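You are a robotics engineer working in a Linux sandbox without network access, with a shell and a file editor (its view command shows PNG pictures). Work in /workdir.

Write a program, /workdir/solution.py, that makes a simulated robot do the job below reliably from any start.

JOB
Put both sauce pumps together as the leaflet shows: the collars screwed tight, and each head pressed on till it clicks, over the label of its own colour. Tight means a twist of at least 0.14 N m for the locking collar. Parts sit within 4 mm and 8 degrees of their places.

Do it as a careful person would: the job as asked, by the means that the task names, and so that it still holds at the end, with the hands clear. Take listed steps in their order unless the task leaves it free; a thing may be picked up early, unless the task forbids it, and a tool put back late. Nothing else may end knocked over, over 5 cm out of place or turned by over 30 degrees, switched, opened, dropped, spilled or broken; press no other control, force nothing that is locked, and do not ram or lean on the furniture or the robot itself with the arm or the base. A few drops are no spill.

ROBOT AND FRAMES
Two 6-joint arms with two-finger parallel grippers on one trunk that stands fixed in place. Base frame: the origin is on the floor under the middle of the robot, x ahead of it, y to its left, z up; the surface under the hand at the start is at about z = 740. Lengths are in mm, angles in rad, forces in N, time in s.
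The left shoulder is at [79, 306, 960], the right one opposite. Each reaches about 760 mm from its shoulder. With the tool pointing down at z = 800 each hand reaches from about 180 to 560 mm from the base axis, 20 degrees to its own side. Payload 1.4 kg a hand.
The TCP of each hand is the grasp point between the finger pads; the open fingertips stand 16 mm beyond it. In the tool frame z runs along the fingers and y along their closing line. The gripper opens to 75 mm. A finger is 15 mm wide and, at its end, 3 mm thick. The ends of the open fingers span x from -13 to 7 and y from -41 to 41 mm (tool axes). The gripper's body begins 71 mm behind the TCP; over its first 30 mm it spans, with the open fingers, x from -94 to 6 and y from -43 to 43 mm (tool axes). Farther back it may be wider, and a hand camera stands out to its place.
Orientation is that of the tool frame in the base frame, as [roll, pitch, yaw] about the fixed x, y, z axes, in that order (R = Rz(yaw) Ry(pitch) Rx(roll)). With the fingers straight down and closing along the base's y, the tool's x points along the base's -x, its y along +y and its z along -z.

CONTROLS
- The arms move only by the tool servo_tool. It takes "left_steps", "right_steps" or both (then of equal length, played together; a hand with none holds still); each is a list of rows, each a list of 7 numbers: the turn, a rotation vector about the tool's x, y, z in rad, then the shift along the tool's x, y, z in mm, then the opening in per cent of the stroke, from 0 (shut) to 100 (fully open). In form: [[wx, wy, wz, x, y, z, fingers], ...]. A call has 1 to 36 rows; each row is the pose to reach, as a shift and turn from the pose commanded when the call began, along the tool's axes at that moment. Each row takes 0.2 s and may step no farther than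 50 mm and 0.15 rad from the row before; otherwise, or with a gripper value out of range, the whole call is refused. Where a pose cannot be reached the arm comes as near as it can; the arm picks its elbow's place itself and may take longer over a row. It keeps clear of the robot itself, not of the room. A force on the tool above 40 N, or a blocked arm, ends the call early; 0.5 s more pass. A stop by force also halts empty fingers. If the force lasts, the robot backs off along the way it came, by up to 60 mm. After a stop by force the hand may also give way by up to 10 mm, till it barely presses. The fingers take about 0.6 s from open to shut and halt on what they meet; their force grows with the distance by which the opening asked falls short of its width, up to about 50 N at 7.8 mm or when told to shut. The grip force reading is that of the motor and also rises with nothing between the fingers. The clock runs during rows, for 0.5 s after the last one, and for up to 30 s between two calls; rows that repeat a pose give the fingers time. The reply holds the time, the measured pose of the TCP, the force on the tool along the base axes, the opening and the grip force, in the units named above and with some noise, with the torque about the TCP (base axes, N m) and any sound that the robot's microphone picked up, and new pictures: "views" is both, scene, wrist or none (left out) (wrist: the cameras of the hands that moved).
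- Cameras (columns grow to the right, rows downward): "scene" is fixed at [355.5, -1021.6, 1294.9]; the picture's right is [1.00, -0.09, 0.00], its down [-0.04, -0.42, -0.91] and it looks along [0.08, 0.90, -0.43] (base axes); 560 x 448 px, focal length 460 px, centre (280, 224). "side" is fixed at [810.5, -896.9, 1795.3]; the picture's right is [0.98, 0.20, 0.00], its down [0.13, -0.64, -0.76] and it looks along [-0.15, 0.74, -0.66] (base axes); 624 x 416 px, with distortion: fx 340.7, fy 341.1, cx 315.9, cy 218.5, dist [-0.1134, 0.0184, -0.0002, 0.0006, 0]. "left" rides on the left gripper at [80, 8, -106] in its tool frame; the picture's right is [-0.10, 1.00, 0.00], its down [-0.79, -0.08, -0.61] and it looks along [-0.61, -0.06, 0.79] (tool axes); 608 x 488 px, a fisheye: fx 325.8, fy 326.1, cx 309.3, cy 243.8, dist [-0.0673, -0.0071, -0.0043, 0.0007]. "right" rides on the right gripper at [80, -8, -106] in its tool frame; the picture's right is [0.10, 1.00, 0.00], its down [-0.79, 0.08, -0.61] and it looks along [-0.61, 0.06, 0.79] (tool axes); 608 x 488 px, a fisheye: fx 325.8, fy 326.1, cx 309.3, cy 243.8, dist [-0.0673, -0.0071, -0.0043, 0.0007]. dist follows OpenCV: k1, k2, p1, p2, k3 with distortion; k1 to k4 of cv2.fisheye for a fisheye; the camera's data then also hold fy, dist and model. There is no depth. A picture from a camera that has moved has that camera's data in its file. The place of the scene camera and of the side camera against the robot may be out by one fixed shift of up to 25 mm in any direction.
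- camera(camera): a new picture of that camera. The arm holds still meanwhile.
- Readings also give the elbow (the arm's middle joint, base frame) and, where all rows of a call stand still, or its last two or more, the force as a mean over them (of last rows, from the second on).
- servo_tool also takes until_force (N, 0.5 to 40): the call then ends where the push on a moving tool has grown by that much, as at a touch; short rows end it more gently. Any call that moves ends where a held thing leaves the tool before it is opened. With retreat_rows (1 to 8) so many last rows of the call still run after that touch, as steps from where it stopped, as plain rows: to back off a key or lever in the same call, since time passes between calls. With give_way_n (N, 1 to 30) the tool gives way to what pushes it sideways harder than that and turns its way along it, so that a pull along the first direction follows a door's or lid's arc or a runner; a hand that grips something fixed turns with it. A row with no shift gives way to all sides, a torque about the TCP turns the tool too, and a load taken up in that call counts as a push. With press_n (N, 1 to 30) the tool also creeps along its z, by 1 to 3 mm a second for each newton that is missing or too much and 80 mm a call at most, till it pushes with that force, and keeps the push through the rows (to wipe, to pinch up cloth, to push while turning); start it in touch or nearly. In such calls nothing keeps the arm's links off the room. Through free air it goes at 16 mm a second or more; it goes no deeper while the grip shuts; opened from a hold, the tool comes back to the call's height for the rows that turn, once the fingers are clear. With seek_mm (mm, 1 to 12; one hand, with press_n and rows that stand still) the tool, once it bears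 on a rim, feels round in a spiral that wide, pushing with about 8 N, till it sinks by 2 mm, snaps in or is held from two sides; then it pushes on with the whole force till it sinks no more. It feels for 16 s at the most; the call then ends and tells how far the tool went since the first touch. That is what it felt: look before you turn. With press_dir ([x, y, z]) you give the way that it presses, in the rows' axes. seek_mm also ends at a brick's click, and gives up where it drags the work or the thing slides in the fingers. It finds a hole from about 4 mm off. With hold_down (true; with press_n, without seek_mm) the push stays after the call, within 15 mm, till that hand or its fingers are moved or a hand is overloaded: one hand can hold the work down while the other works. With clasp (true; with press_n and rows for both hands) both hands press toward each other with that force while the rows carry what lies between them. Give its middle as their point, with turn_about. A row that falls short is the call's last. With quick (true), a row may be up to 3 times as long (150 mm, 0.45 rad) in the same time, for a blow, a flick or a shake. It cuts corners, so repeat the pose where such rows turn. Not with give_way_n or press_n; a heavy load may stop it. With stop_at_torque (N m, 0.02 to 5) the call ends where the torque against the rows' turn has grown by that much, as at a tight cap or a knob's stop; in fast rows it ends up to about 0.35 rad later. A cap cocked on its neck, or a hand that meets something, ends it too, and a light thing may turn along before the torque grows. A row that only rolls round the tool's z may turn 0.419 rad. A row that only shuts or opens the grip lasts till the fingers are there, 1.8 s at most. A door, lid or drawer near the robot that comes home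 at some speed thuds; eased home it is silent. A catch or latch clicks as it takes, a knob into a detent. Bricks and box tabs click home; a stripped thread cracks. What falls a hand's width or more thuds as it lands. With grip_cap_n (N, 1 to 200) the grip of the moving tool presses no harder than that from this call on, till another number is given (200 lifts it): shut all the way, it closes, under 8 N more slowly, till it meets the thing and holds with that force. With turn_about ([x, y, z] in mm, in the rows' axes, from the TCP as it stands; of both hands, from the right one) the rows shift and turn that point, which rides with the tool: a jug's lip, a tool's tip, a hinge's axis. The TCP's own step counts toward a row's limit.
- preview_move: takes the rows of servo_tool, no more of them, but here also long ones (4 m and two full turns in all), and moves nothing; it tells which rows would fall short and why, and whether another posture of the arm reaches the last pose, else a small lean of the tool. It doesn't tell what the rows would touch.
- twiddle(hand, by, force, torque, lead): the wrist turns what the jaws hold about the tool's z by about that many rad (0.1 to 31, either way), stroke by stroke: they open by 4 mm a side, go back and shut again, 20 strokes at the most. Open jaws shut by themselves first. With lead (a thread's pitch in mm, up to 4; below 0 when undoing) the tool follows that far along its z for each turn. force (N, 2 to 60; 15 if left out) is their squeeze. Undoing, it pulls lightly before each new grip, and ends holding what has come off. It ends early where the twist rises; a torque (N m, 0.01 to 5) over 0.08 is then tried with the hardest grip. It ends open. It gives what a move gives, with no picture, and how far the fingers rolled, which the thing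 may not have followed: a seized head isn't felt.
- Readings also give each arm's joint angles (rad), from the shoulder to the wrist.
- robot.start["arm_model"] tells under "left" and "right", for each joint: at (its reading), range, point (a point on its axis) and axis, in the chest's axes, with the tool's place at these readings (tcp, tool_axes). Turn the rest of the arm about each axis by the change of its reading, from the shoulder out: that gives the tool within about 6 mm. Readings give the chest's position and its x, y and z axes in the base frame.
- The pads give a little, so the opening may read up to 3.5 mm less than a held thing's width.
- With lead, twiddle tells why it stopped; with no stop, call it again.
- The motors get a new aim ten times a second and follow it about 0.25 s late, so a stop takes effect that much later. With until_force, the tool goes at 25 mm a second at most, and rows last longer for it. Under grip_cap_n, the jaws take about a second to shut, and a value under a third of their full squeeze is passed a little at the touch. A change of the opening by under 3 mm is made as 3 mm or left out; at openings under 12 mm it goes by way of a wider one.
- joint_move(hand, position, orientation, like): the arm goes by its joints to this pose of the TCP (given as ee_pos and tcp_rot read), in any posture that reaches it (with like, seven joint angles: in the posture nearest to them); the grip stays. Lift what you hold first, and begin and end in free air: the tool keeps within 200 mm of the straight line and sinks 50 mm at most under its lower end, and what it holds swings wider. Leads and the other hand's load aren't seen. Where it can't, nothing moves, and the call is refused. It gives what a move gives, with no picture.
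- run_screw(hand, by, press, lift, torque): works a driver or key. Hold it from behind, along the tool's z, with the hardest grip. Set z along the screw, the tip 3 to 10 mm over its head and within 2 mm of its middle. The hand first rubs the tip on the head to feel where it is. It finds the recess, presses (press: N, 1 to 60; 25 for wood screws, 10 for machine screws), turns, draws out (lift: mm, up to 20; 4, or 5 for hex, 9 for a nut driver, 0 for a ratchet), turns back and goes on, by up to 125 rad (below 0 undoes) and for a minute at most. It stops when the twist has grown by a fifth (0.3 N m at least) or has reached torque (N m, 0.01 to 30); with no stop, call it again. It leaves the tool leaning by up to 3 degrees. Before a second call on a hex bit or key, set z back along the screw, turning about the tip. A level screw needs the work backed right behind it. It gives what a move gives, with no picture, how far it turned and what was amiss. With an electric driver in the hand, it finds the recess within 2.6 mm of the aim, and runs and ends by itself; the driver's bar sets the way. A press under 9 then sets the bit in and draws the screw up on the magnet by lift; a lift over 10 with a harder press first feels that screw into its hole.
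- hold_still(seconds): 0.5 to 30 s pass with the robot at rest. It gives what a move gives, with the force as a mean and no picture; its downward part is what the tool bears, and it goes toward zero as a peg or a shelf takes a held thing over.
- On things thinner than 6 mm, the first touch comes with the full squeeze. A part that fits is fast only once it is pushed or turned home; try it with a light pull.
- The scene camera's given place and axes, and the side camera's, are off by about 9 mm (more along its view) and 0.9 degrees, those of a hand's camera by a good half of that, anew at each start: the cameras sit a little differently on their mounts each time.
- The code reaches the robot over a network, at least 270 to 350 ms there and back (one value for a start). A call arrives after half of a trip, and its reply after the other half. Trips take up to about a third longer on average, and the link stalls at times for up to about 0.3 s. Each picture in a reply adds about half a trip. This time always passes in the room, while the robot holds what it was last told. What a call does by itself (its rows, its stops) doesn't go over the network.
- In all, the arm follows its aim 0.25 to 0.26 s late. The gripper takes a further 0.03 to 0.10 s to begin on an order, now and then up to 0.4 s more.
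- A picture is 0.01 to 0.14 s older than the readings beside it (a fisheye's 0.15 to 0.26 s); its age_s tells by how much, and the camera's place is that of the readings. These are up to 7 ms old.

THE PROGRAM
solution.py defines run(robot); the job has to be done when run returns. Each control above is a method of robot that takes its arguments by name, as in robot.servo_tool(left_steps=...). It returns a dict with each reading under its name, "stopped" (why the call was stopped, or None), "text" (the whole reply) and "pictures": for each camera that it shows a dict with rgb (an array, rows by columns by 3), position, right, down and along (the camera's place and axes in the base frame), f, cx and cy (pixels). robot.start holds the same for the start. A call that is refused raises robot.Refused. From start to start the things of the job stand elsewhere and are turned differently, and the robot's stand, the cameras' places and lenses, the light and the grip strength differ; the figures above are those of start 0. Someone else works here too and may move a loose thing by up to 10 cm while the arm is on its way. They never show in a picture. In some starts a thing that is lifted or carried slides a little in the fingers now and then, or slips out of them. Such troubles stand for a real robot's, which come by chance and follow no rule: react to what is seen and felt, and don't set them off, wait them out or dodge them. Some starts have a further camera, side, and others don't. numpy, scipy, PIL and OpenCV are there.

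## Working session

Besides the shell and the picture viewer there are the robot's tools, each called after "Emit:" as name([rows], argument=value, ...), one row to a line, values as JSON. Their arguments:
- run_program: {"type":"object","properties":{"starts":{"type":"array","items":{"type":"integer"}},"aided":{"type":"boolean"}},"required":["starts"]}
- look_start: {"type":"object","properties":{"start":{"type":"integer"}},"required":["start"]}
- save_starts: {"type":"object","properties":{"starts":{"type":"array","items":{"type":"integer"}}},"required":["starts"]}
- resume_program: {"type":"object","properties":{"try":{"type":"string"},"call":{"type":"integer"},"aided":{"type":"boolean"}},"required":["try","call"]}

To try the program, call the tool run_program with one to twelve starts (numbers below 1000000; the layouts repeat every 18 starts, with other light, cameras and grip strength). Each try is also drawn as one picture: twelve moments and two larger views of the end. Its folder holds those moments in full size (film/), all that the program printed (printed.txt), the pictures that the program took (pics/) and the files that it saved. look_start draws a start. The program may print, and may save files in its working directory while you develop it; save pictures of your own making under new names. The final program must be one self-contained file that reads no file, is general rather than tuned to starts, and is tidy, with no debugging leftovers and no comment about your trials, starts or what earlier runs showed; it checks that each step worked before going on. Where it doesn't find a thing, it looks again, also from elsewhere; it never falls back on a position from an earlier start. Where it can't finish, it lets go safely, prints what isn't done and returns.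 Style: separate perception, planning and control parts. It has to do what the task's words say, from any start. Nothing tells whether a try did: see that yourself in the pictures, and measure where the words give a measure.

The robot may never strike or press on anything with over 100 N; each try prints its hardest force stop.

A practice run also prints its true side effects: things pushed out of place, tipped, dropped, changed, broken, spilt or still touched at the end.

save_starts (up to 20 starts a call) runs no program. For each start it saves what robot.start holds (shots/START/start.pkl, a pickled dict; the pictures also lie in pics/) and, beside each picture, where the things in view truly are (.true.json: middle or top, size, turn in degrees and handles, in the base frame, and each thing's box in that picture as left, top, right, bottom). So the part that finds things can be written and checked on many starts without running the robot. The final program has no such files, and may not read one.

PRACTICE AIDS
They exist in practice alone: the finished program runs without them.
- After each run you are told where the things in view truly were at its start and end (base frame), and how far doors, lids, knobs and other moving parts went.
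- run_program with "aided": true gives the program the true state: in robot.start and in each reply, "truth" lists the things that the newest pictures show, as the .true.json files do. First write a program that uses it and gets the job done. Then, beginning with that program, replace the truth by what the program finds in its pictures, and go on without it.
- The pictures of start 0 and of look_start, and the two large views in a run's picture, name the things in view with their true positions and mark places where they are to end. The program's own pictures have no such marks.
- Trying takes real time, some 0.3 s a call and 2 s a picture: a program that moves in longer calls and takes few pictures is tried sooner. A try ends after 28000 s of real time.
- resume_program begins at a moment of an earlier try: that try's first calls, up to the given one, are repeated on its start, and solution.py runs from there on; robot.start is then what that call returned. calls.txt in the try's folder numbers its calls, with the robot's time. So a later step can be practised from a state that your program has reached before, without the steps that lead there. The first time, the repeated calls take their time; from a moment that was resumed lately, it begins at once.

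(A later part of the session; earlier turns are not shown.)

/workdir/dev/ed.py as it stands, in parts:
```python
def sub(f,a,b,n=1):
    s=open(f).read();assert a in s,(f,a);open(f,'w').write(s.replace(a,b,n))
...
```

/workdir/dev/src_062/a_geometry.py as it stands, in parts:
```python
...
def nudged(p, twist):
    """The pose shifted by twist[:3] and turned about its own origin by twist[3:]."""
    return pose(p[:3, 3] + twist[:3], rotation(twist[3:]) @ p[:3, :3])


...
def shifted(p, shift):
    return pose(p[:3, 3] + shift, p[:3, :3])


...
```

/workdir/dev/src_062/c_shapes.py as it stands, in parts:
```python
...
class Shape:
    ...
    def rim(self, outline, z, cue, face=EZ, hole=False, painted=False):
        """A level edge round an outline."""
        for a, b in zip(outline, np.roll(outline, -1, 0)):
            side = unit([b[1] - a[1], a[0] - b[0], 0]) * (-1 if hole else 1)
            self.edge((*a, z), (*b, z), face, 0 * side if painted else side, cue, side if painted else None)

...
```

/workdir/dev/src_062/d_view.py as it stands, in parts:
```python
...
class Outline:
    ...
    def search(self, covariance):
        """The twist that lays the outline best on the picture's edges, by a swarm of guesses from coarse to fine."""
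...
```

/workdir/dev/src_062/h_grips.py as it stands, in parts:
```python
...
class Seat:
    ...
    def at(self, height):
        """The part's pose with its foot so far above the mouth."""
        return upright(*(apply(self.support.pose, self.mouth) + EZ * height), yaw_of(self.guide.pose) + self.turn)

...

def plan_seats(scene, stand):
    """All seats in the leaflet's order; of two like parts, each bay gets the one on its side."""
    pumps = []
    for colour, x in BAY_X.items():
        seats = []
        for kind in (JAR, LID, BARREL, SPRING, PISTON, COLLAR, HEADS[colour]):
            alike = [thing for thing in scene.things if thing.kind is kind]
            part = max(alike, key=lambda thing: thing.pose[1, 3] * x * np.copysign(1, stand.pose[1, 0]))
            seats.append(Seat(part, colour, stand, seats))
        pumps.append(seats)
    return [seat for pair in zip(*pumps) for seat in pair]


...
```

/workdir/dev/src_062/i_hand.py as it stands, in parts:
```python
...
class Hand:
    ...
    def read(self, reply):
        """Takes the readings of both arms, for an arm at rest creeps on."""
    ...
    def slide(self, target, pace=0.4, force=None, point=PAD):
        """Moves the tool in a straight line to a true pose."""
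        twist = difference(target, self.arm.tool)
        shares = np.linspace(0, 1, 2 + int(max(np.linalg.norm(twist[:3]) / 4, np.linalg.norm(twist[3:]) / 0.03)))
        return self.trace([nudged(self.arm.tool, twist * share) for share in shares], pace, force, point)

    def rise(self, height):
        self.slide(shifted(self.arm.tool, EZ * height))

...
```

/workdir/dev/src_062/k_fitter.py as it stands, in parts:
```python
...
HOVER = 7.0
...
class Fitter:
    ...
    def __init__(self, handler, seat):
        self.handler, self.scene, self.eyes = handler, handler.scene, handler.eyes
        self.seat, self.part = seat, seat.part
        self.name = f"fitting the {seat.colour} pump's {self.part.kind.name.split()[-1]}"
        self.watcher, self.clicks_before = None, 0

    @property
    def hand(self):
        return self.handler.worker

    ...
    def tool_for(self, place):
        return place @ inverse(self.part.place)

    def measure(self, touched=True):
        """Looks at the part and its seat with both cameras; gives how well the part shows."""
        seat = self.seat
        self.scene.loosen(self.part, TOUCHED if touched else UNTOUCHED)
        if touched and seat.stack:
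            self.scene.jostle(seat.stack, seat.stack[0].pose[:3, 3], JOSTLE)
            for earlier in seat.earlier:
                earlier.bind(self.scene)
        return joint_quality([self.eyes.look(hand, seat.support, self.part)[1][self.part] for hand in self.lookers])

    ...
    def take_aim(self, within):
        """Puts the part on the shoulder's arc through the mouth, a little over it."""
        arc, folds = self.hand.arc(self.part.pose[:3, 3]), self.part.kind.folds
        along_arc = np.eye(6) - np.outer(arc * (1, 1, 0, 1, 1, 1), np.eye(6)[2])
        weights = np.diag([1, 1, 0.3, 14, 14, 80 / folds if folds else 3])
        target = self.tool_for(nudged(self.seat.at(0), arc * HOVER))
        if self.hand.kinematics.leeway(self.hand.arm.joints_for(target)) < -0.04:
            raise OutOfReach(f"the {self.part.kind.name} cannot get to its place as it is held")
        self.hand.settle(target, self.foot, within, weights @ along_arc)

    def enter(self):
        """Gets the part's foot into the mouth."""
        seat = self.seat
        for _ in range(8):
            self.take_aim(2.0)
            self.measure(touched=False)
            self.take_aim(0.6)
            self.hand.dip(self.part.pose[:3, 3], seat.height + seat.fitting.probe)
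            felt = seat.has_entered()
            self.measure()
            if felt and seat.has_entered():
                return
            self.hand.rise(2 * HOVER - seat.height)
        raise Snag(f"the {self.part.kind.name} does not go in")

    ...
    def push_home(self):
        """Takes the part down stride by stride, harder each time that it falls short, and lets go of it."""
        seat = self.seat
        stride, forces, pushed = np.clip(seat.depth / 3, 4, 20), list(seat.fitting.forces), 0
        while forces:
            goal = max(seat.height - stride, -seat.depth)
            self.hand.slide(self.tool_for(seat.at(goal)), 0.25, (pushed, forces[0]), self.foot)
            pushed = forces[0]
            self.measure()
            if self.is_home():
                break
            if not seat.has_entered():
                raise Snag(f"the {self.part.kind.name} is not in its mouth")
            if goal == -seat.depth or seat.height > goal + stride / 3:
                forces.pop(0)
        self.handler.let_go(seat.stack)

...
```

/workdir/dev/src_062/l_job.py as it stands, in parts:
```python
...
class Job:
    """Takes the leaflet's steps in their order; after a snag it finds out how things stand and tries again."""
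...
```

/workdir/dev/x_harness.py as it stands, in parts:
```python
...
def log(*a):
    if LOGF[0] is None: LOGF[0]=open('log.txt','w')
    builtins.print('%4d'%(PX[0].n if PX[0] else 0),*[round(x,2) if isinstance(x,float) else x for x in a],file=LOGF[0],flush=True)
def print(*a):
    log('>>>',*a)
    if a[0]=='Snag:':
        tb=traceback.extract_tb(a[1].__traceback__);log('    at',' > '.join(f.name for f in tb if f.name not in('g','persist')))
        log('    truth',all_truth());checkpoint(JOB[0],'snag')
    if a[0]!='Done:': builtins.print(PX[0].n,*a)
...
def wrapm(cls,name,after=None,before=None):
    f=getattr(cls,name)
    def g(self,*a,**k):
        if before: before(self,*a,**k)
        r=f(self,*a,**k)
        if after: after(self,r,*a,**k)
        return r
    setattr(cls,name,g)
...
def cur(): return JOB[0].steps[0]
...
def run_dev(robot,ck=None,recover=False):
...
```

View /workdir/v/a.jpg

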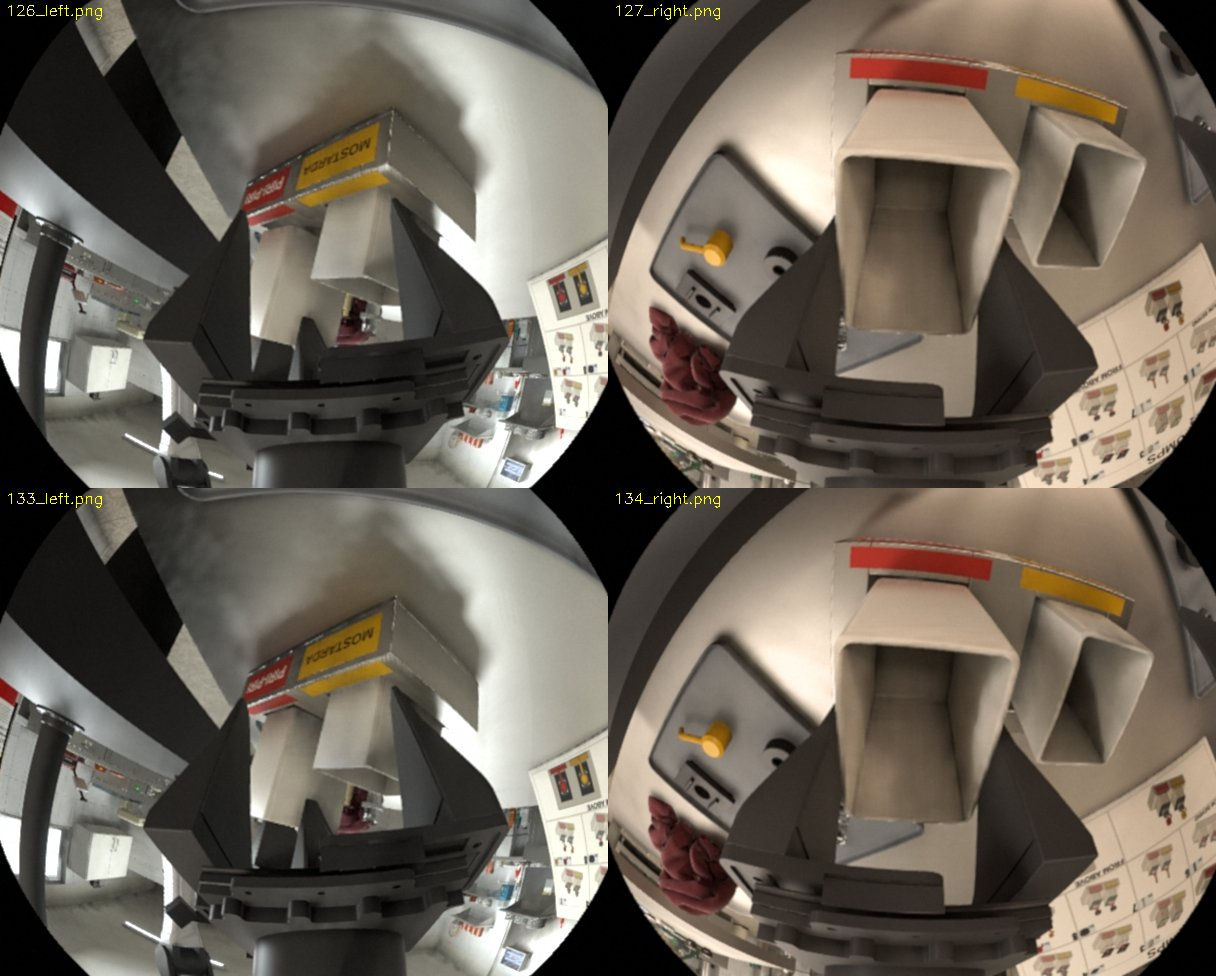

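```bash
cd /workdir && cat > solution.py <<'E'
def run(robot):
    s=robot.start
    print({k:v for k,v in s.items() if k.startswith(('left_','right_','time'))})
    r=robot.hold_still(seconds=0.5)
    r=robot.camera(camera='scene')
    t=r['truth'];t=t['things'] if isinstance(t,dict) else t
    for x in t:
        if 'sauce jar' in x['name'] or 'stand' in x['name']: print(x)
E
ls runs/063_start60; sed -n 60,131p src/d_view.py
```

```text
calls.txt
ck_0.pkl
ck_118.pkl
ck_44.pkl
ck_79.pkl
film
film.png
log.txt
looks.pkl
pics
printed.txt
solution.py
    def in_frame(self, pixels, border=4):
        inside = ((pixels > border) & (pixels < self.size - 1 - border)).all(-1)
        return inside & (np.linalg.norm((pixels - self.centre) / self.focal, axis=-1) < 0.93)

    def pixel_rates(self, points):
        """How each point's pixel moves with the point: n x 2 x 3."""
        return np.stack([self.project(points + d / 2) - self.project(points - d / 2) for d in np.eye(3)], -1)

    def sample(self, pixels):
        """The log colours and the texture at some pixels."""
        return interpolate(self.channels, pixels) * GRAIN

    def edge_profiles(self, pixels, normals, cues, reach):
        """The edge strength (1: clear) along each normal, from -reach to reach pixels."""
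        pad = 6
        count = int(np.ceil(reach / PROFILE_STEP))
        steps = np.arange(-count - pad, count + pad + 1) * PROFILE_STEP
        line = pixels[:, None] + normals[:, None] * steps[:, None]
        along = (normals[:, ::-1] * (1, -1))[:, None]
        values = sum(self.sample(line + along * k) for k in (-1.2, 0, 1.2)) / 3
        if (cues == WIRE).any():
            strip = np.array([self.sample(line + along * k) for k in np.arange(-8, 8.1, 1.6)]) @ BRIGHTNESS
            values[..., 3] = np.minimum(np.abs(np.diff(strip, 2, axis=0)), 0.2).mean(0)
        slope = ndimage.gaussian_filter1d(values, 1.4, axis=1, order=1) / PROFILE_STEP
        bend = ndimage.gaussian_filter1d(values[..., :3], 2.0, axis=1, order=2, truncate=6) / PROFILE_STEP ** 2
        signed = np.maximum(np.einsum("nkc,nc->nk", slope, CUE_MIX[cues]), 0)
        unsigned = np.sqrt((slope[..., :3] ** 2 + 2.5 * (cues == SEAM)[:, None, None] * bend ** 2).mean(-1))
        strength = np.where(np.isin(cues, UNSIGNED)[:, None], unsigned, signed) / CUE_SLOPE[cues][:, None]
        strength = np.maximum(strength, (cues == CREAM)[:, None] * (slope @ CUE_MIX[GLARE]) / CUE_SLOPE[GLARE])
        return steps[pad:-pad], strength[:, pad:-pad]

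    def nearest_edges(self, pixels, normals, cues, reach):
        """How far out the best edge within reach lies from each pixel, and how clear it is (0 to 1)."""
        steps, strength = self.edge_profiles(pixels, normals, cues, reach + 0.5)
        inner = strength[:, 1:-1]
        peaks = (inner >= strength[:, :-2]) & (inner > strength[:, 2:])
        merit = peaks * np.sqrt(inner) * np.exp(-0.5 * (steps[1:-1] / (0.6 * reach)) ** 2)
        best = merit.argmax(1) + 1
        before, peak, after = (strength[np.arange(len(best)), best + k] for k in (-1, 0, 1))
        offsets = steps[best] + PROFILE_STEP * np.clip(0.5 * (before - after) / (before - 2 * peak + after - 1e-9), -1, 1)
        return offsets, (merit.max(1) > 0) * peak ** 2 / (peak ** 2 + 0.5)


def oriented_edges(channels, cue):
    """Edge strength (0 to 255) for each of sixteen ways of the normal."""
    level = cv2.GaussianBlur(channels @ CUE_MIX[cue], (0, 0), 0.7)
    slope = np.dstack([cv2.Sobel(level, cv2.CV_32F, *order) / 8 for order in ((1, 0), (0, 1))])
    size = np.linalg.norm(slope, axis=-1, keepdims=True) + np.float32(1e-6)
    agreement = ((slope / size).reshape(-1, 2) @ WAYS).reshape(*level.shape, 16)
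    if cue in UNSIGNED:
        np.abs(agreement, out=agreement)
    agreement -= 0.8
    agreement *= 5 * 255 * size ** 2 / (size ** 2 + np.float32(0.6 * CUE_SLOPE[cue]) ** 2)
    edges = agreement.clip(0, 255, out=agreement).astype(np.uint8)
    return np.maximum(edges, oriented_edges(channels, GLARE)) if cue == CREAM else edges


def spread_out(maps, halve=False):
    maps = cv2.dilate(maps, np.ones((3, 3), np.uint8))
    return np.ascontiguousarray(maps[::2, ::2]) if halve else cv2.GaussianBlur(maps, (0, 0), 0.9)


def way_of(normals):
    return np.rint(np.arctan2(normals[:, 1], normals[:, 0]) * 8 / np.pi).astype(int) % 16


class Outline:
    """The edge points of a shape that a view should show, and how they move with the shape's twist."""

    def __init__(self, view, shape, place, cover):
        eye = view.camera[:3, 3]
        rows = shape.seen_from(apply(inverse(place), eye))
```

Emit:
resume_program(try="062_start60", call=106, aided=true)

```text
start 60: the program ran to its end; ended at 353 s after 2 calls; force stops 0; side effects: pumps jar chilli is still touched; picture: runs/064_start60/film.png
truly, at the start (base frame, mm): sauce pump stand middle [319.0, 22.0, 765.0], turned -129.0 degrees; sauce jar middle [429.0, 442.0, 796.0], turned -84.0 degrees; jar lid middle [280.0, 427.0, 754.0], turned -84.0 degrees; pump barrel middle [452.0, 361.0, 799.0], turned -84.0 degrees; pump spring middle [420.0, 285.0, 774.0], turned -84.0 degrees; pump piston middle [358.0, 352.0, 788.0], turned -84.0 degrees; sauce jar middle [448.0, -346.0, 796.0], turned -86.0 degrees; jar lid middle [298.0, -356.0, 754.0], turned -86.0 degrees; pump barrel middle [408.0, -258.0, 799.0], turned 107.0 degrees; pump spring middle [413.0, -193.0, 774.0], turned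 -86.0 degrees; pump piston middle [363.0, -270.0, 788.0], turned -86.0 degrees; locking collar middle [330.0, 281.0, 752.0], turned 6.0 degrees; yellow pump head middle [247.0, -266.0, 758.0], turned -45.0 degrees; locking collar middle [324.0, -204.0, 752.0], turned 4.0 degrees; red pump head middle [248.0, 323.0, 758.0], turned -84.0 degrees; left sauce pump tray middle [352.0, 363.0, 749.0], turned -84.0 degrees
truly, at the end (base frame, mm): sauce pump stand middle [319.0, 22.0, 765.0], turned -129.0 degrees; sauce jar middle [352.0, 65.0, 798.0], turned -129.0 degrees; jar lid middle [280.0, 427.0, 754.0], turned -84.0 degrees; pump barrel middle [452.0, 361.0, 799.0], turned -84.0 degrees; pump spring middle [420.0, 285.0, 774.0], turned -84.0 degrees; pump piston middle [358.0, 352.0, 788.0], turned -84.0 degrees; sauce jar middle [288.0, -17.0, 842.0], turned -128.0 degrees; jar lid middle [298.0, -356.0, 754.0], turned -86.0 degrees; pump barrel middle [408.0, -258.0, 799.0], turned 107.0 degrees; pump spring middle [413.0, -193.0, 774.0], turned -86.0 degrees; pump piston middle [363.0, -270.0, 788.0], turned -86.0 degrees; locking collar middle [330.0, 281.0, 752.0], turned 6.0 degrees; yellow pump head middle [247.0, -266.0, 758.0], turned -45.0 degrees; locking collar middle [323.0, -204.0, 752.0], turned 4.0 degrees; red pump head middle [248.0, 323.0, 758.0], turned -84.0 degrees; left sauce pump tray middle [352.0, 363.0, 749.0], turned -84.0 degrees
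{'time': 350.4, 'left_ee_pos': [305.5, 167.9, 852.2], 'left_tcp_rot': [-2.735, 0.569, 1.876], 'left_ft_force': [0.1, 0.5, 0.7], 'left_mean force': [0.03, 0.28, 0.54], 'left_moment': [0.03, 0.01, 0.01], 'left_grip_width': 69.5, 'left_grasp_force': 0.0, 'left_joint angles': [0.232, 0.297, 0.0, 2.075, 0.881, 0.894, -1.194], 'left_elbow': [154.9, 277.8, 1212.1], 'right_ee_pos': [285.9, -19.3, 882.8], 'right_tcp_rot': [-3.138, -0.051, 2.49], 'right_ft_force': [-2.3, -2.5, 5.5], 'right_mean force': [-1.96, -2.21, 5.36], 'right_moment': [0.0, -0.19, -0.03], 'right_grip_width': 57.5, 'right_grasp_force': 16.4, 'right_joint angles': [0.749, 0.421, 0.0, 1.716, 1.018, 1.522, 1.4], 'right_elbow': [153.0, -213.1, 1201.0]}
{'name': 'sauce pump stand', 'centre': [319.0, 22.0, 765.0], 'size': [210.0, 130.0, 50.0], 'yaw': -129.0, 'tilt': 0, 'foot_top_z': [740.0, 790.0]}
{'name': 'sauce jar', 'centre': [352.0, 65.0, 798.0], 'size': [58.0, 86.0, 105.0], 'yaw': -129.0, 'tilt': 0, 'foot_top_z': [746.0, 851.0]}
{'name': 'sauce jar', 'centre': [288.0, -17.0, 842.0], 'size': [58.0, 86.0, 105.0], 'yaw': -128.0, 'tilt': 1, 'foot_top_z': [789.0, 895.0]}
```

```bash
cd /workdir && cp dev/solution_062.py solution.py && sed -n 200,317p src/e_scene.py && sed -n 131,230p src/d_view.py && sed -n 140,178p src/c_shapes.py
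```

```text
    def _absorb(self, rates, information, evidence):
        across = self.covariance @ rates.T
        gain = across @ np.linalg.inv(np.eye(len(rates)) + information @ rates @ across)
        self.covariance = self.covariance - gain @ information @ across.T
        self.covariance = (self.covariance + self.covariance.T) / 2
        change = gain @ evidence
        for arm in self.arms.values():
            arm.errors += change[arm.slot]
            arm.refresh()
        for thing in self.things:
            thing.place = nudged(thing.place, change[thing.slot])

    def insist(self, thing, weights, amount, noise):
        """Takes it as known, within noise, that the weighted sum of the thing's own twist is that amount."""
        rates = np.zeros((1, len(self.covariance)))
        rates[0, thing.slot] = weights
        self._absorb(rates, np.array([[noise ** -2]]), np.array([amount * noise ** -2]))

    def relate(self, thing, other, place, covariance):
        """Takes it as known, within the covariance of a twist, that the thing has this pose against the other."""
        rates = about(thing.pose[:3, 3]) @ (self._rates(thing) - self._rates(other))
        information = np.linalg.inv(covariance)
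        self._absorb(rates, information, information @ difference(place, thing.pose))

    def _absorb_fit(self, rates, fit, sight=np.zeros(3)):
        """Learns from a fit, allowing that the shape is not exact and that its size tells its distance only so well."""
        depth = np.r_[SCALE_ERROR * sight, 0, 0, 0]
        damping = np.linalg.inv(np.eye(6) + fit.information @ (SHAPE_ERROR + np.outer(depth, depth)))
        self._absorb(rates, damping @ fit.information, damping @ fit.evidence)

    def bulk(self, but=()):
        """All that is known to be on the table or in a hand."""
        return self.clutter + Bulk(piece for thing in self.things if thing not in but and not thing.lost
                                   for piece in thing.bulk().pieces)

    def cover(self, side, but=()):
        """What may hide things from an arm's camera."""
        return sum((gripper_bulk(arm.tool, arm.stance.opening) if arm.side == side else arm.bulk()
                    for arm in self.arms.values()), self.bulk(but))

    def aim(self, view):
        """Sets the view's camera where the filter has it."""
        self.take_stances(view.stances)
        arm = self.arms[view.side]
        view.camera = arm.tool @ arm.eye
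        view.cover = gripper_bulk(arm.tool, arm.stance.opening)
        return arm

    def _rates_in(self, view, thing):
        """A thing's twist against a view's camera for each number of the filter's state."""
        arm = self.aim(view)
        rates = self._rates(thing)
        rates[:, arm.slot] -= arm.rates(True)
        return about(thing.pose[:3, 3]) @ rates

    def fit(self, view, thing, looser=np.zeros((6, 6))):
        """Fits a thing in a view without learning from it."""
        rates = self._rates_in(view, thing)
        covariance = rates @ self.covariance @ rates.T + rates[:, thing.slot] @ looser @ rates[:, thing.slot].T
        return fit_shape(view, thing.kind.shape, thing.pose, covariance + SHAPE_ERROR, self.cover(view.side, [thing]))

    def take_bearings(self, view, things):
        """Allows that the view's camera is farther off than expected, if all these things together fit better so."""
        arm = self.aim(view)
        origin = pose(arm.tool[:3, 3])
        group = Group([(thing.kind.shape, inverse(origin) @ thing.pose) for thing in things])
        rates = about(origin[:3, 3] - things[0].pose[:3, 3]) @ self._rates_in(view, things[0])
        expected = rates @ self.covariance @ rates.T + SHAPE_ERROR
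        near, far = (fit_shape(view, group, origin, covariance, self.cover(view.side, things))
                     for covariance in (expected, expected + ASTRAY))
        fit = far if (far.quality - near.quality) * far.extent > 4 else near
        if fit.quality > GOOD_FIT:
            damping = np.linalg.inv(np.eye(6) + fit.information @ spread(0.8, 0.8, 0.003, 0.003))
            information = damping @ fit.information
            if fit.twist @ information @ np.linalg.solve(np.eye(6) + expected @ information, fit.twist) > 14:
                self.covariance[arm.slot, arm.slot][REST, REST] += ASTRAY
            self._absorb(rates, information, damping @ fit.evidence)
        return fit

    def seen_at(self, view, thing, place):
        """Learns that a thing shows roughly at this place in a view."""
        rates, information = self._rates_in(view, thing), np.linalg.inv(spread(3, 3, 0.015, 0.01))
        self._absorb(rates, information, information @ difference(place, thing.pose))

    def doubt_again(self):
        """Keeps the estimates but forgets how sure it was of the arms, to go over the same views once more."""
        size = 2 * len(ERROR_SPREAD)
        self.covariance = block_diag(np.diag(np.tile(ERROR_SPREAD, 2) ** 2) / 4, self.covariance[size:, size:])

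    def study_fingers(self, view):
        """Learns from the fingers in a view how its camera sits on the hand."""
        arm = self.aim(view)
        rates = np.zeros((6, len(self.covariance)))
        rates[:, arm.slot] = about(arm.tool[:3, 3]) @ (arm.rates(False) - arm.rates(True))
        fit = fit_shape(view, fingers_shape(arm.stance.opening), arm.tool, rates @ self.covariance @ rates.T, Bulk())
        if fit.quality > 0.45:
            self._absorb_fit(rates, fit)
        return fit

    def study(self, view, things, shifty=()):
        """Learns from how these things show in a view, one after the other; gives their fits.

        The shifty ones are also looked for some way off, and taken to have moved if they fit better there.
        """
        fits = {}
        for thing in things:
            if not thing.lost:
                fits[thing] = self.fit(view, thing)
                for slack, enough in ((thing.slack(), 0.75), (9 * thing.slack(), 0.5)):
                    if thing in shifty and fits[thing].quality < enough:
                        elsewhere = self.fit(view, thing, slack)
                        if (elsewhere.quality - max(fits[thing].quality, GOOD_FIT) - 0.04) * elsewhere.extent > 8:
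                            self.loosen(thing, slack)
                            fits[thing] = elsewhere
                if fits[thing].quality > GOOD_FIT:
                    self._absorb_fit(self._rates_in(view, thing), fits[thing], thing.pose[:3, 3] - view.camera[:3, 3])
        self.aim(view)
        return fits
        rows = shape.seen_from(apply(inverse(place), eye))
        points = apply(place, rows[:, :3])
        shown = np.flatnonzero(view.in_frame(view.project(points)))
        shown = shown[~shape.bulk(place).hides(eye, points[shown], -0.4)]
        shown = shown[~cover.hides(eye, points[shown], 1.2)]
        self.view, self.rows, self.cues = view, rows[shown], rows[shown, 9].astype(int)
        self.move_to(place)

    def move_to(self, place):
        levers, tangents, outs = (self.rows[:, k:k + 3] @ place[:3, :3].T for k in (0, 3, 6))
        self.pixels = self.view.project(levers + place[:3, 3])
        rates = self.view.pixel_rates(levers + place[:3, 3])
        tangents, outs = (np.einsum("nij,nj->ni", rates, v) for v in (tangents, outs))
        normals = unit(tangents[:, ::-1] * (1, -1))
        self.normals = normals * np.where((normals * outs).sum(1) < 0, -1, 1)[:, None]
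        self.weights = np.minimum(1, np.linalg.norm(tangents, axis=1) * self.rows[:, 10] / 5)
        self.rates = np.concatenate([rates, np.cross(levers[:, None], rates)], -1)
        self.normal_rates = np.einsum("ni,nij->nj", self.normals, self.rates)

    def doubt(self, covariance):
        """How many pixels the edges may be off."""
        return np.sqrt(np.percentile(((self.normal_rates @ covariance) * self.normal_rates).sum(1), 80))

    def search(self, covariance):
        """The twist that lays the outline best on the picture's edges, by a swarm of guesses from coarse to fine."""
        chance = np.random.default_rng(0)
        doubt = self.doubt(covariance)
        top_level = int(np.clip(np.log2(doubt / 1.5), 0, 3))
        some = chance.permutation(len(self.pixels))[:260]
        root = np.linalg.cholesky(covariance + np.eye(6) * 1e-10)
        rates, ways, cues = self.rates[some] @ root, way_of(self.normals[some]), self.cues[some]
        weights = self.weights[some] * np.where(cues == ANY, 1, 1.5)
        low = np.maximum(self.pixels.min(0) - 3.5 * doubt - 6, 0).astype(int)
        high = (self.pixels.max(0) + 3.5 * doubt + 6).astype(int)
        crop = self.view.channels[low[1]:high[1], low[0]:high[0]] * GRAIN
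        pyramids = {cue: [oriented_edges(crop, cue)] for cue in set(cues)}
        for pyramid, _ in itertools.product(pyramids.values(), range(top_level)):
            pyramid.append(spread_out(pyramid[-1], halve=True))
        count = 300 * (1 + top_level)
        guesses = chance.normal(size=(count * (2 + top_level), 6)) * 1.2
        guesses[0] = 0
        firmness = np.einsum("nij,nik->jk", rates, rates) / len(rates)
        for level in range(top_level, -1, -1):
            maps = {cue: spread_out(pyramid[level]) for cue, pyramid in pyramids.items()}
            for narrow in (1.6, 1.0, 0.6):
                moved = (guesses @ rates.reshape(-1, 6).T).reshape(len(guesses), -1, 2) + self.pixels[some] - low
                cells = np.rint(moved / 2 ** level).astype(np.int32)
                scores = -(0.002 + 0.3 / self.weights.sum()) * (guesses ** 2).sum(1)
                for cue, strengths in maps.items():
                    of_cue = cues == cue
                    across = cells[:, of_cue, 0].clip(0, strengths.shape[1] - 1)
                    down = cells[:, of_cue, 1].clip(0, strengths.shape[0] - 1)
                    scores += strengths[down, across, ways[of_cue]] @ weights[of_cue] / (255 * weights.sum())
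                best = guesses[np.argsort(-scores)[:20]]
                scatter = np.linalg.cholesky(np.linalg.inv(6 * firmness / (narrow * 2 ** level) ** 2 + 5 * np.eye(6)))
                guesses = np.vstack([best, best[chance.integers(0, 20, count)] + chance.normal(size=(count, 6)) @ scatter.T])
        return root @ best[0]


# The twist that fits best, what the picture tells of it (as information matrix and vector),
# the share of the expected edges that were found, and how much edge was expected.
Fit = namedtuple("Fit", "twist information evidence quality extent")
NO_FIT = Fit(np.zeros(6), np.zeros((6, 6)), np.zeros(6), 0.0, 0.0)
PIXEL_NOISE = 0.6
EDGE_BIAS = 0.3


def joint_quality(fits, doubt=1.0):
    """The quality of several fits together, the lower the less they have seen."""
    return sum(fit.quality * fit.extent for fit in fits) / (sum(fit.extent for fit in fits) + doubt)


def fit_shape(view, shape, place, covariance, cover):
    """Fits a shape that is expected at a place, within the covariance of its twist."""
    outline = Outline(view, shape, place, cover)
    twist = np.zeros(6)
    for least in (1.3, 8.0):
        if outline.weights.sum() > 6 and outline.doubt(covariance) > least:
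            twist = twist + outline.search(covariance / (1 if least < 2 else 16))
            outline = Outline(view, shape, nudged(place, twist), cover)
    if outline.weights.sum() <= 6:
        return NO_FIT
    prior = block_diag(np.linalg.inv(covariance + np.diag([1e-4] * 3 + [1e-8] * 3)), EDGE_BIAS ** -2)
    for reach in (3.0, 2.2, 1.8):
        offsets, clearness = view.nearest_edges(outline.pixels, outline.normals, outline.cues, reach)
        rates = np.c_[outline.normal_rates, np.where(outline.cues == WIRE, 3, 1)]
        misses = offsets
        offsets = offsets + rates[:, :6] @ twist
        for _ in range(3):
            weights = outline.weights * clearness / (1 + (misses / (0.33 * reach * rates[:, 6] ** 0.5)) ** 2)
            weighted = rates.T * weights / PIXEL_NOISE ** 2
            information, evidence = weighted @ rates, weighted @ offsets
            solution = np.linalg.solve(information + prior, evidence)
            misses = offsets - rates @ solution
        twist = solution[:6]
        outline.move_to(nudged(place, twist))
    of_bias = information[:6, 6] / (information[6, 6] + prior[6, 6])
    found = outline.weights @ (clearness * (np.abs(misses) < rates[:, 6] ** 0.5)) / outline.weights.sum()
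    return Fit(twist, information[:6, :6] - np.outer(of_bias, information[6, :6]), evidence[:6] - of_bias * evidence[6],
               found, outline.weights.sum())
    shape = Shape(5)
    shape.prism(rounded_rectangle(105, 65), 0, 50, SEAM, foot=False)
    for x in BAY_X.values():
        shape.rim(rounded_rectangle(30.6, 44.6, 0, (x, 0)), 50, SEAM, hole=True)
    shape.spacing = 2.5
    for x, cue in ((BAY_X["yellow"], YELLOW), (BAY_X["red"], RED)):
        shape.rim(rounded_rectangle(42, 6.75, 0, (x, -55.4)), 50.2, cue, painted=True)
        label = rounded_rectangle(41.8, 15.8, 0, (x, 27.4))
        for a, b in zip(label, np.roll(label, -1, 0)):
            shape.edge((a[0], -65.2, a[1]), (b[0], -65.2, b[1]), -EY, 0 * EY, cue, unit([b[1] - a[1], 0, a[0] - b[0]]))
    return shape


def tray_shape(sign):
    """The left tray (sign 1) or its mirror image."""
    shape = Shape(6)
    outline = rounded_rectangle(*TRAY_HALF, 15.4)
    shape.rim(outline, 12.15, DARK)
    shape.rim(outline, 1, DARK, -EZ)
    for axis, end in itertools.product((0, 1), (1, -1)):
        low, high = np.r_[-TRAY_HALF, 0], np.r_[TRAY_HALF, 12]
        low[axis], high[axis] = sorted(end * (TRAY_HALF[axis] - np.array([0, 8])))
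        shape.solids.append(block(low, high, 8.0))
    shape.spacing = 2.5
    for x, y, radius in CUPS.values():
        shape.turned(radius, TRAY_FLOOR, 15.7, ANY, frame=pose((sign * x, y, 0)))
    return shape


def jar_shape():
    shape = Shape(3)
    outline = rounded_rectangle(29, 43, 2.7)
    shape.rim(outline, 0, ANY, -EZ)
    shape.rim(outline, 105, RIM)
    shape.rim(rounded_rectangle(26.4, 40.4, 1.5), 105, LIP, hole=True)
    shape.rounded_corners(29, 43, 2.7, 0, 105, ANY)
    shape.solids.append(Solid([(*corner, z) for corner in outline for z in (0, 105)]))
    return shape
```

```bash
cd /workdir && cat dev/dips.py | head -30; python - <<'E'
import glob,re,collections
S=collections.defaultdict(list)
for f in sorted(glob.glob('/workdir/runs/0[345][0-9]_start*/log.txt')):
    if int(f.split('/')[-2][:3])<39: continue
    n=0;kind=None
    for l in open(f):
        m=re.search(r'TAKE (?:red |yellow )?(\w+)',l)
        if m: kind=m.group(1)
        if ' dipped ' in l: n+=1
        if ('lowered' in l or 'Snag' in l) and n:
            S[kind].append(n if 'lowered' in l else -n);n=0
for k,v in S.items(): print(k,len(v),sorted(collections.Counter(v).items()))
E
```

```text
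import sys,re,glob,collections
R=collections.defaultdict(list)
for d in sorted(sum((glob.glob(f'/workdir/runs/{r}_start*') for r in sys.argv[1].split(',')),[])):
    L=open(d+'/log.txt').read().split('\n');cur=[];felt=None
    for l in L:
        if ' dipped' in l: felt=[float(x) for x in re.findall(r'-?\d+\.?\d*',l.split('off')[1])[:3]]
        elif 'measured' in l and felt:
            m=[float(x) for x in re.findall(r'-?\d+\.?\d*',l.split('off')[1])[:3]];cur.append('%.1f/%.1f(%.1f)'%(felt[2],m[2],(m[0]**2+m[1]**2)**.5));felt=None
        elif 'Done: fitting' in l:
            k=l.split()[-1] if "'s" in l else re.search(r'fitting the (?:\w+ (?=head))?(\w+)',l).group(1)
            R[k].append(' '.join(cur));cur=[]
for k in sys.argv[2].split(','): print(k,' | '.join(R[k]))
barrel 68 [(-1, 1), (1, 67)]
jar 80 [(-8, 1), (-1, 1), (1, 62), (2, 11), (3, 3), (4, 1), (5, 1)]
lid 71 [(-1, 1), (1, 60), (2, 7), (3, 1), (5, 2)]
spring 58 [(-1, 1), (1, 54), (2, 3)]
piston 58 [(-1, 1), (1, 57)]
collar 58 [(-1, 1), (1, 57)]
head 54 [(-1, 1), (1, 52), (5, 1)]
```

```bash
cd /workdir && cp dev/solution_062.py solution.py; ls runs/062_start61/pics | grep png | sort -n | sed -n 60,130p | tr '\n' ' '; awk 'NR>=120 && NR<=330 {printf "%s:%s ", $1,$2}' runs/062_start61/calls.txt
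```

```text
162_left.png 166_right.png 169_right.png 171_right.png 180_right.png 189_right.png 192_right.png 195_right.png 198_right.png 200_right.png 202_right.png 206_right.png 208_right.png 211_right.png 218_right.png 221_right.png 231_right.png 234_left.png 237_left.png 241_left.png 244_left.png 247_left.png 250_right.png 251_left.png 253_right.png 254_left.png 258_right.png 259_left.png 262_right.png 263_left.png 265_right.png 266_left.png 270_right.png 271_left.png 279_right.png 280_left.png 284_right.png 285_left.png 293_right.png 294_left.png 297_right.png 298_left.png 305_right.png 306_left.png 309_right.png 310_left.png 314_right.png 315_left.png 319_right.png 320_left.png 324_right.png 325_left.png 328_right.png 329_left.png 333_right.png 334_left.png 341_left.png 343_left.png 350_left.png 352_left.png 354_left.png 357_left.png 364_left.png 366_left.png 368_right.png 369_left.png 372_right.png 373_left.png 380_right.png 381_left.png 384_right.png 120:399.6 121:402.9 122:403.9 123:405.3 124:408.4 125:409.5 126:410.8 127:412.3 128:414.4 129:417.1 130:418.1 131:419.5 132:425.6 133:431.2 134:434.7 135:435.8 136:439.3 137:440.3 138:443.4 139:444.5 140:449.1 141:453.0 142:456.8 143:460.6 144:464.5 145:467.3 146:469.6 147:470.6 148:476.2 149:478.4 150:481.5 151:482.6 152:486.7 153:487.8 154:494.1 155:495.3 156:504.1 157:505.3 158:506.4 159:515.3 160:517.6 161:518.6 162:527.2 163:528.2 164:532.5 165:533.5 166:549.5 167:550.5 168:557.2 169:562.5 170:563.6 171:567.7 172:568.8 173:573.5 174:576.5 175:577.6 176:582.2 177:586.0 178:589.9 179:592.4 180:595.0 181:596.1 182:605.9 183:612.1 184:613.2 185:617.8 186:621.6 187:625.6 188:629.6 189:631.9 190:633.0 191:635.1 192:637.4 193:638.6 194:647.0 195:651.8 196:652.8 197:655.9 198:656.9 199:661.6 200:665.5 201:667.5 202:668.6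 203:671.5 204:673.6 205:674.6 206:683.3 207:686.1 208:687.2 209:696.6 210:697.7 211:699.4 212:703.5 213:704.6 214:706.0 215:710.1 216:714.0 217:716.0 218:717.0 219:718.5 220:720.6 221:724.5 222:725.6 223:726.9 224:729.1 225:730.2 226:731.6 227:733.7 228:737.5 229:738.6 230:740.0 231:744.2 232:748.1 233:751.9 234:755.9 235:759.7 236:763.6 237:765.5 238:766.6 239:768.0 240:770.1 241:773.9 242:775.0 243:776.4 244:780.5 245:784.3 246:788.3 247:792.4 248:796.3 249:800.3 250:802.1 251:803.3 252:804.7 253:806.8 254:810.7 255:811.8 256:813.2 257:817.3 258:821.2 259:825.1 260:829.0 261:831.0 262:832.1 263:833.5 264:835.8 265:839.7 266:840.8 267:842.2 268:846.4 269:850.3 270:852.1 271:853.2 272:854.7 273:856.8 274:860.7 275:861.7 276:863.1 277:867.5 278:871.3 279:873.2 280:874.2 281:875.7 282:877.9 283:881.7 284:882.8 285:884.2 286:888.4 287:892.3 288:894.1 289:895.2 290:896.5 291:898.6 292:900.7 293:905.5 294:913.6 295:914.7 296:915.7 297:920.0 298:921.0 299:925.6 300:929.5 301:931.7 302:932.8 303:934.9 304:937.0 305:938.0 306:941.3 307:942.3 308:945.6 309:946.6 310:951.5 311:953.8 312:954.9 313:959.1 314:962.9 315:966.8 316:969.4 317:971.5 318:972.5 319:981.2 320:982.3 321:991.6 322:992.6 323:994.0 324:998.1 325:1001.9 326:1003.0 327:1004.3 328:1008.5 329:1012.4 330:1016.2 
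```

```bash
cd /workdir && python - <<'E'
import glob,re,collections
num=lambda s:[float(x) for x in re.findall(r'-?\d+\.?\d*',s)]
for f in sorted(glob.glob('/workdir/runs/0[345][0-9]_start*/log.txt')):
    if int(f.split('/')[-2][:3])<39: continue
    seq=[];kind=None;d=None
    for l in open(f):
        m=re.search(r'TAKE (?:red |yellow )?(\w+)',l)
        if m: kind=m.group(1)
        if ' dipped ' in l: d=num(l.split('off')[1])[:3]
        elif 'measured' in l and d:
            v=num(l.split('off')[1])[:6];seq.append('(%.1f %.1f|%.1f %.1f y%.1f)'%(v[0],v[1],d[2],v[2],v[5]));d=None
        if ('lowered' in l or 'Snag' in l) and seq:
            if len(seq)>1: print(f.split('/')[-2],kind,' '.join(seq),'' if 'lowered' in l else 'SNAG')
            seq=[]
E
```

```text
044_start200 lid (0.3 -0.4|-0.2 -0.6 y-0.4) (-0.1 -0.2|-2.0 -2.3 y0.2) 
044_start201 jar (-0.1 -0.8|1.1 1.4 y0.0) (2.6 -2.6|-3.9 -4.5 y0.9) 
044_start201 lid (2.5 -1.6|-0.1 -2.9 y-0.2) (0.9 -0.7|-0.8 -1.9 y-0.3) (1.8 -0.2|-1.1 -1.7 y-0.3) (0.3 -1.9|-1.4 -1.1 y-0.9) (-1.0 -0.6|-2.2 -3.1 y-0.6) 
044_start202 lid (-0.4 -0.4|-0.9 -4.9 y0.6) (-0.5 1.5|-5.9 -5.5 y-0.5) 
044_start202 spring (-2.3 -0.3|-8.4 18.8 y0.6) (-1.3 0.3|-7.3 -7.9 y-0.2) 
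044_start205 jar (2.4 4.3|7.3 1.5 y0.2) (0.1 3.9|6.6 0.4 y0.3) (-1.4 -0.1|-6.7 -8.4 y0.1) 
044_start207 lid (-0.9 -0.3|-0.7 -1.1 y-0.8) (-0.7 0.5|-1.5 -1.3 y-0.3) (-0.8 0.9|-1.6 -1.4 y-0.4) 
045_start28 jar (-0.7 1.7|-2.1 -2.4 y-0.2) (-1.4 0.6|-7.3 -7.8 y-0.2) 
045_start29 spring (-4.8 -5.7|-7.0 -9.5 y0.5) (0.5 -1.2|-4.8 -5.5 y2.8) 
045_start34 lid (-0.8 0.5|-1.0 -0.8 y0.1) (-0.1 -0.4|-3.2 -2.9 y-0.2) 
045_start35 jar (0.8 0.4|1.4 1.2 y0.4) (-0.0 -2.4|-10.5 -11.5 y-0.0) 
045_start37 jar (-0.3 -1.3|1.2 1.1 y-0.2) (-3.2 1.8|-5.7 -6.8 y-0.1) 
045_start37 jar (-0.0 -2.3|0.6 1.0 y0.0) (-0.8 -1.2|-4.7 -5.5 y-0.0) 
046_start32 lid (-0.0 0.1|-0.3 0.1 y0.5) (-0.1 -0.7|-2.7 -3.4 y-0.1) 
048_start48 jar (-0.1 2.1|0.3 0.2 y0.5) (-35.5 21.9|0.4 1.0 y-0.3) (5.2 2.2|4.8 -1.6 y0.2) (-2.1 -1.3|-0.7 1.9 y-1.9) (0.6 -0.8|-1.3 -1.4 y0.0) (-1.6 -1.1|-1.2 1.2 y-0.7) (-2.2 -0.9|-1.7 1.7 y-0.1) (-0.5 -0.2|-1.2 -1.5 y-0.2) SNAG
048_start48 jar (2.7 2.0|1.4 0.4 y0.0) (-1.3 -1.8|-5.0 -5.6 y-0.2) 
048_start48 lid (-1.0 0.6|-1.3 -0.6 y-0.0) (-1.1 -0.4|-4.0 -4.1 y0.0) 
048_start48 spring (-1.4 -0.2|-2.1 -2.9 y-0.3) (-1.3 -0.8|-3.4 -4.8 y0.2) 
048_start48 head (-0.9 -0.1|-0.6 -0.4 y0.1) (0.5 0.0|-1.3 -0.9 y0.3) (0.4 0.2|-1.4 -0.8 y0.2) (0.5 -0.5|-1.5 -0.8 y0.1) (1.0 -1.3|-4.6 -4.4 y-0.1) 
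048_start50 jar (1.9 0.8|1.2 1.8 y0.2) (-0.9 -1.2|-6.5 -7.7 y-0.0) 
048_start55 jar (-1.7 -2.7|-0.7 1.0 y-0.3) (-1.5 -0.5|-5.7 -6.7 y-0.0) 
048_start56 spring (2.1 -0.6|-1.6 -2.9 y-0.4) (-0.1 -0.3|-10.7 -11.5 y0.7) 
048_start57 jar (4.0 0.2|1.7 2.5 y0.1) (2.7 0.6|3.0 2.4 y0.1) (2.3 0.4|1.9 2.1 y0.5) (-0.6 -0.3|-5.2 -5.5 y-0.0) 
048_start57 jar (-0.1 -0.3|-2.0 -1.4 y0.4) (-1.3 -0.1|-5.7 -6.2 y-0.4) 
053_start303 jar (-1.6 -1.1|-2.0 -2.1 y-0.0) (-1.6 -0.9|-1.8 -2.3 y0.1) (-1.4 -2.1|-6.3 -6.7 y0.2) 
053_start304 jar (1.1 0.1|0.8 1.0 y0.2) (-2.4 0.2|-6.2 -6.6 y0.0) 
053_start306 jar (1.1 -0.1|-0.7 0.0 y-0.1) (-0.4 -1.0|-0.2 -0.2 y-0.0) (-2.1 0.3|-5.3 -5.6 y0.2) 
053_start307 lid (0.0 1.2|-0.3 -1.0 y0.1) (-0.7 -0.2|0.2 0.2 y0.5) (-1.0 0.5|-0.3 0.1 y0.4) (-1.1 1.2|0.0 0.3 y0.3) (-0.6 -1.0|-1.7 -3.1 y0.2) 
053_start308 jar (-1.7 -1.4|1.9 2.3 y0.1) (-2.7 -0.3|-7.4 -7.2 y-0.2) 
053_start308 jar (-1.1 0.1|0.3 1.6 y0.3) (0.9 -1.3|2.0 2.5 y-0.1) (0.2 0.3|1.1 1.9 y-0.1) (-3.1 0.7|0.9 1.9 y-0.1) (-0.8 1.5|-7.3 -7.9 y0.2) 
053_start308 lid (-4.0 1.0|-1.5 0.4 y-0.3) (-0.7 0.1|-4.0 -4.2 y-0.3) 
057_start300 lid (-0.0 -2.2|-0.5 -0.4 y-0.2) (-1.1 -0.0|-5.1 -5.0 y-0.2) 
```

```bash
cd /workdir && export OMP_NUM_THREADS=1 OPENBLAS_NUM_THREADS=1 && cat > dev/t65.py <<'E'
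import numpy as np
G=np.mgrid[-4:4.1:0.4,-4:4.1:0.4].reshape(2,-1).T
def make(room,scale,fac):
    def goes(o): return np.exp(-(np.linalg.norm(np.reshape(o,(-1,1,2))-G,axis=-1)/room)**4)
    M=goes(G);prior=np.exp(-np.linalg.norm(G,axis=1)/scale)
    return lambda misses:G[(M@(prior*(1-fac*goes(misses)).prod(0))).argmax()]
def sim(f,cap,land,n=1500):
    r=np.random.default_rng(0);out=[]
    for _ in range(n):
        b=r.normal(size=2)*(0.7 if r.random()<.8 else 1.8);m=[]
        for k in range(1,41):
            e=f(m)+r.normal(size=2)*land
            if np.abs(e+b).max()<cap and r.random()<.9: break
            m.append(e+r.normal(size=2)*.5)
        out.append(k)
    out=np.array(out);return 'mean %.2f >2 %.3f >8 %.3f >16 %.3f >39 %.3f'%(out.mean(),(out>2).mean(),(out>8).mean(),(out>16).mean(),(out>39).mean())
for cap,land in ((1.6,.6),(1.0,.5)):
    print(cap,'plain',sim(lambda m:np.zeros(2),cap,land))
    for p in ((1.6,1.0,.7),(1.6,.8,.7),(1.6,1.0,.85),(1.3,.8,.7),(2.0,1.0,.7),(1.6,.6,.6)):
        f=make(*p);print(p,sim(f,cap,land))
f=make(1.6,.8,.7);m=[]
for _ in range(16): a=f(m);m.append(a);print(a.round(1),end=' ')
E
python dev/t65.py
```

```text
1.6 plain mean 3.52 >2 0.165 >8 0.073 >16 0.054 >39 0.039
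(1.6, 1.0, 0.7) mean 2.34 >2 0.189 >8 0.045 >16 0.012 >39 0.003
(1.6, 0.8, 0.7) mean 2.26 >2 0.167 >8 0.039 >16 0.013 >39 0.003
(1.6, 1.0, 0.85) mean 2.20 >2 0.166 >8 0.045 >16 0.012 >39 0.001
(1.3, 0.8, 0.7) mean 2.33 >2 0.164 >8 0.049 >16 0.019 >39 0.004
(2.0, 1.0, 0.7) mean 2.15 >2 0.166 >8 0.041 >16 0.008 >39 0.003
(1.6, 0.6, 0.6) mean 2.40 >2 0.161 >8 0.055 >16 0.023 >39 0.004
1.0 plain mean 7.69 >2 0.397 >8 0.195 >16 0.155 >39 0.113
(1.6, 1.0, 0.7) mean 4.57 >2 0.363 >8 0.127 >16 0.069 >39 0.020
(1.6, 0.8, 0.7) mean 4.67 >2 0.390 >8 0.132 >16 0.062 >39 0.025
(1.6, 1.0, 0.85) mean 5.01 >2 0.365 >8 0.139 >16 0.086 >39 0.025
(1.3, 0.8, 0.7) mean 4.32 >2 0.367 >8 0.123 >16 0.059 >39 0.016
(2.0, 1.0, 0.7) mean 5.22 >2 0.373 >8 0.148 >16 0.083 >39 0.035
(1.6, 0.6, 0.6) mean 4.61 >2 0.373 >8 0.144 >16 0.069 >39 0.018
[0. 0.] [0. 0.] [-0.8  0. ] [1.2 0. ] [ 0. -2.] [0. 2.] [-2.  0.] [2. 0.] [-1.2  2. ] [-1.2 -2. ] [1.6 2. ] [ 1.6 -2. ] [-2.4  0. ] [2.8 0. ] [0.4 2.4] [ 0.4 -2.4] 
```

```bash
cd /workdir && export OMP_NUM_THREADS=1 OPENBLAS_NUM_THREADS=1 && python - <<'E'
exec(open('dev/ed.py').read())
sub('src/h_grips.py','''def plan_seats(scene, stand):''','''def best_aim(misses):
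    """How far beside its mouth to aim a foot that has met the rim at these level offsets, as the eye may be a little off."""
    aims = np.mgrid[-10:11, -10:11].reshape(2, -1).T * 0.4

    def chance(offsets):
        """For each offset, and each aim that may be the right one, how likely the foot goes in."""
        return np.exp(-(np.linalg.norm(np.reshape(offsets, (-1, 1, 2)) - aims, axis=-1) / 1.6) ** 4)

    belief = np.exp(-np.linalg.norm(aims, axis=1) / 0.9) * (1 - 0.8 * chance(misses)).prod(0)
    return np.r_[aims[(chance(aims) @ belief).argmax()], 0]


def plan_seats(scene, stand):''')
f='src/k_fitter.py'
sub(f,'''        self.watcher, self.clicks_before = None, 0
''','''        self.watcher, self.clicks_before, self.misses = None, 0, []
''')
sub(f,'''    def measure(self, touched=True):''','''    def aimed(self, height):
        """The pose to which the part is steered, with its foot so far above the mouth."""
        return shifted(self.seat.at(height), best_aim(self.misses))

    def measure(self, touched=True):''')
sub(f,'''target = self.tool_for(nudged(self.seat.at(0), arc * HOVER))''','''target = self.tool_for(nudged(self.aimed(0), arc * HOVER))''')
sub(f,'''        """Gets the part's foot into the mouth."""
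        seat = self.seat
        for _ in range(8):''','''        """Gets the part's foot into the mouth, and keeps in mind where it has met the rim."""
        seat = self.seat
        for _ in range(10):''')
sub(f,'''                return
            self.hand.rise(2 * HOVER - seat.height)''','''                return
            self.misses.append((self.part.pose - seat.at(0))[:2, 3])
            self.hand.rise(2 * HOVER - seat.height)''')
sub(f,'''self.hand.slide(self.tool_for(seat.at(goal)), 0.25''','''self.hand.slide(self.tool_for(self.aimed(goal)), 0.25''')
E
cat > dev/x_res.py <<'E'
ATTEMPTS=3
BIAS=[(2.9,0.5,0),(0.5,-2.7,0),(2.2,1.6,0),(1.6,1.0,0)]
_work=Job.work
def work(job):
    job.steps=job.steps[:4]
    for s,b in zip(job.steps,BIAS): s.misses=[];s.bias=np.array(b);s.seat.mouth=s.seat.mouth+s.bias
    _work(job)
Job.work=work
def unbias(s,r): s.seat.mouth=s.seat.mouth-s.bias;s.bias=0*s.bias
wrapm(Fitter,'check',unbias)
wrapm(Hand,'dip',before=lambda s,*a:log(' AIM',best_aim(cur().misses)))
def run(robot): run_dev(robot,'/workdir/runs/063_start60/ck_79.pkl')
E
dev/build.sh dev/x_harness.py dev/x_res.py
```

```text
3048 solution.py
```

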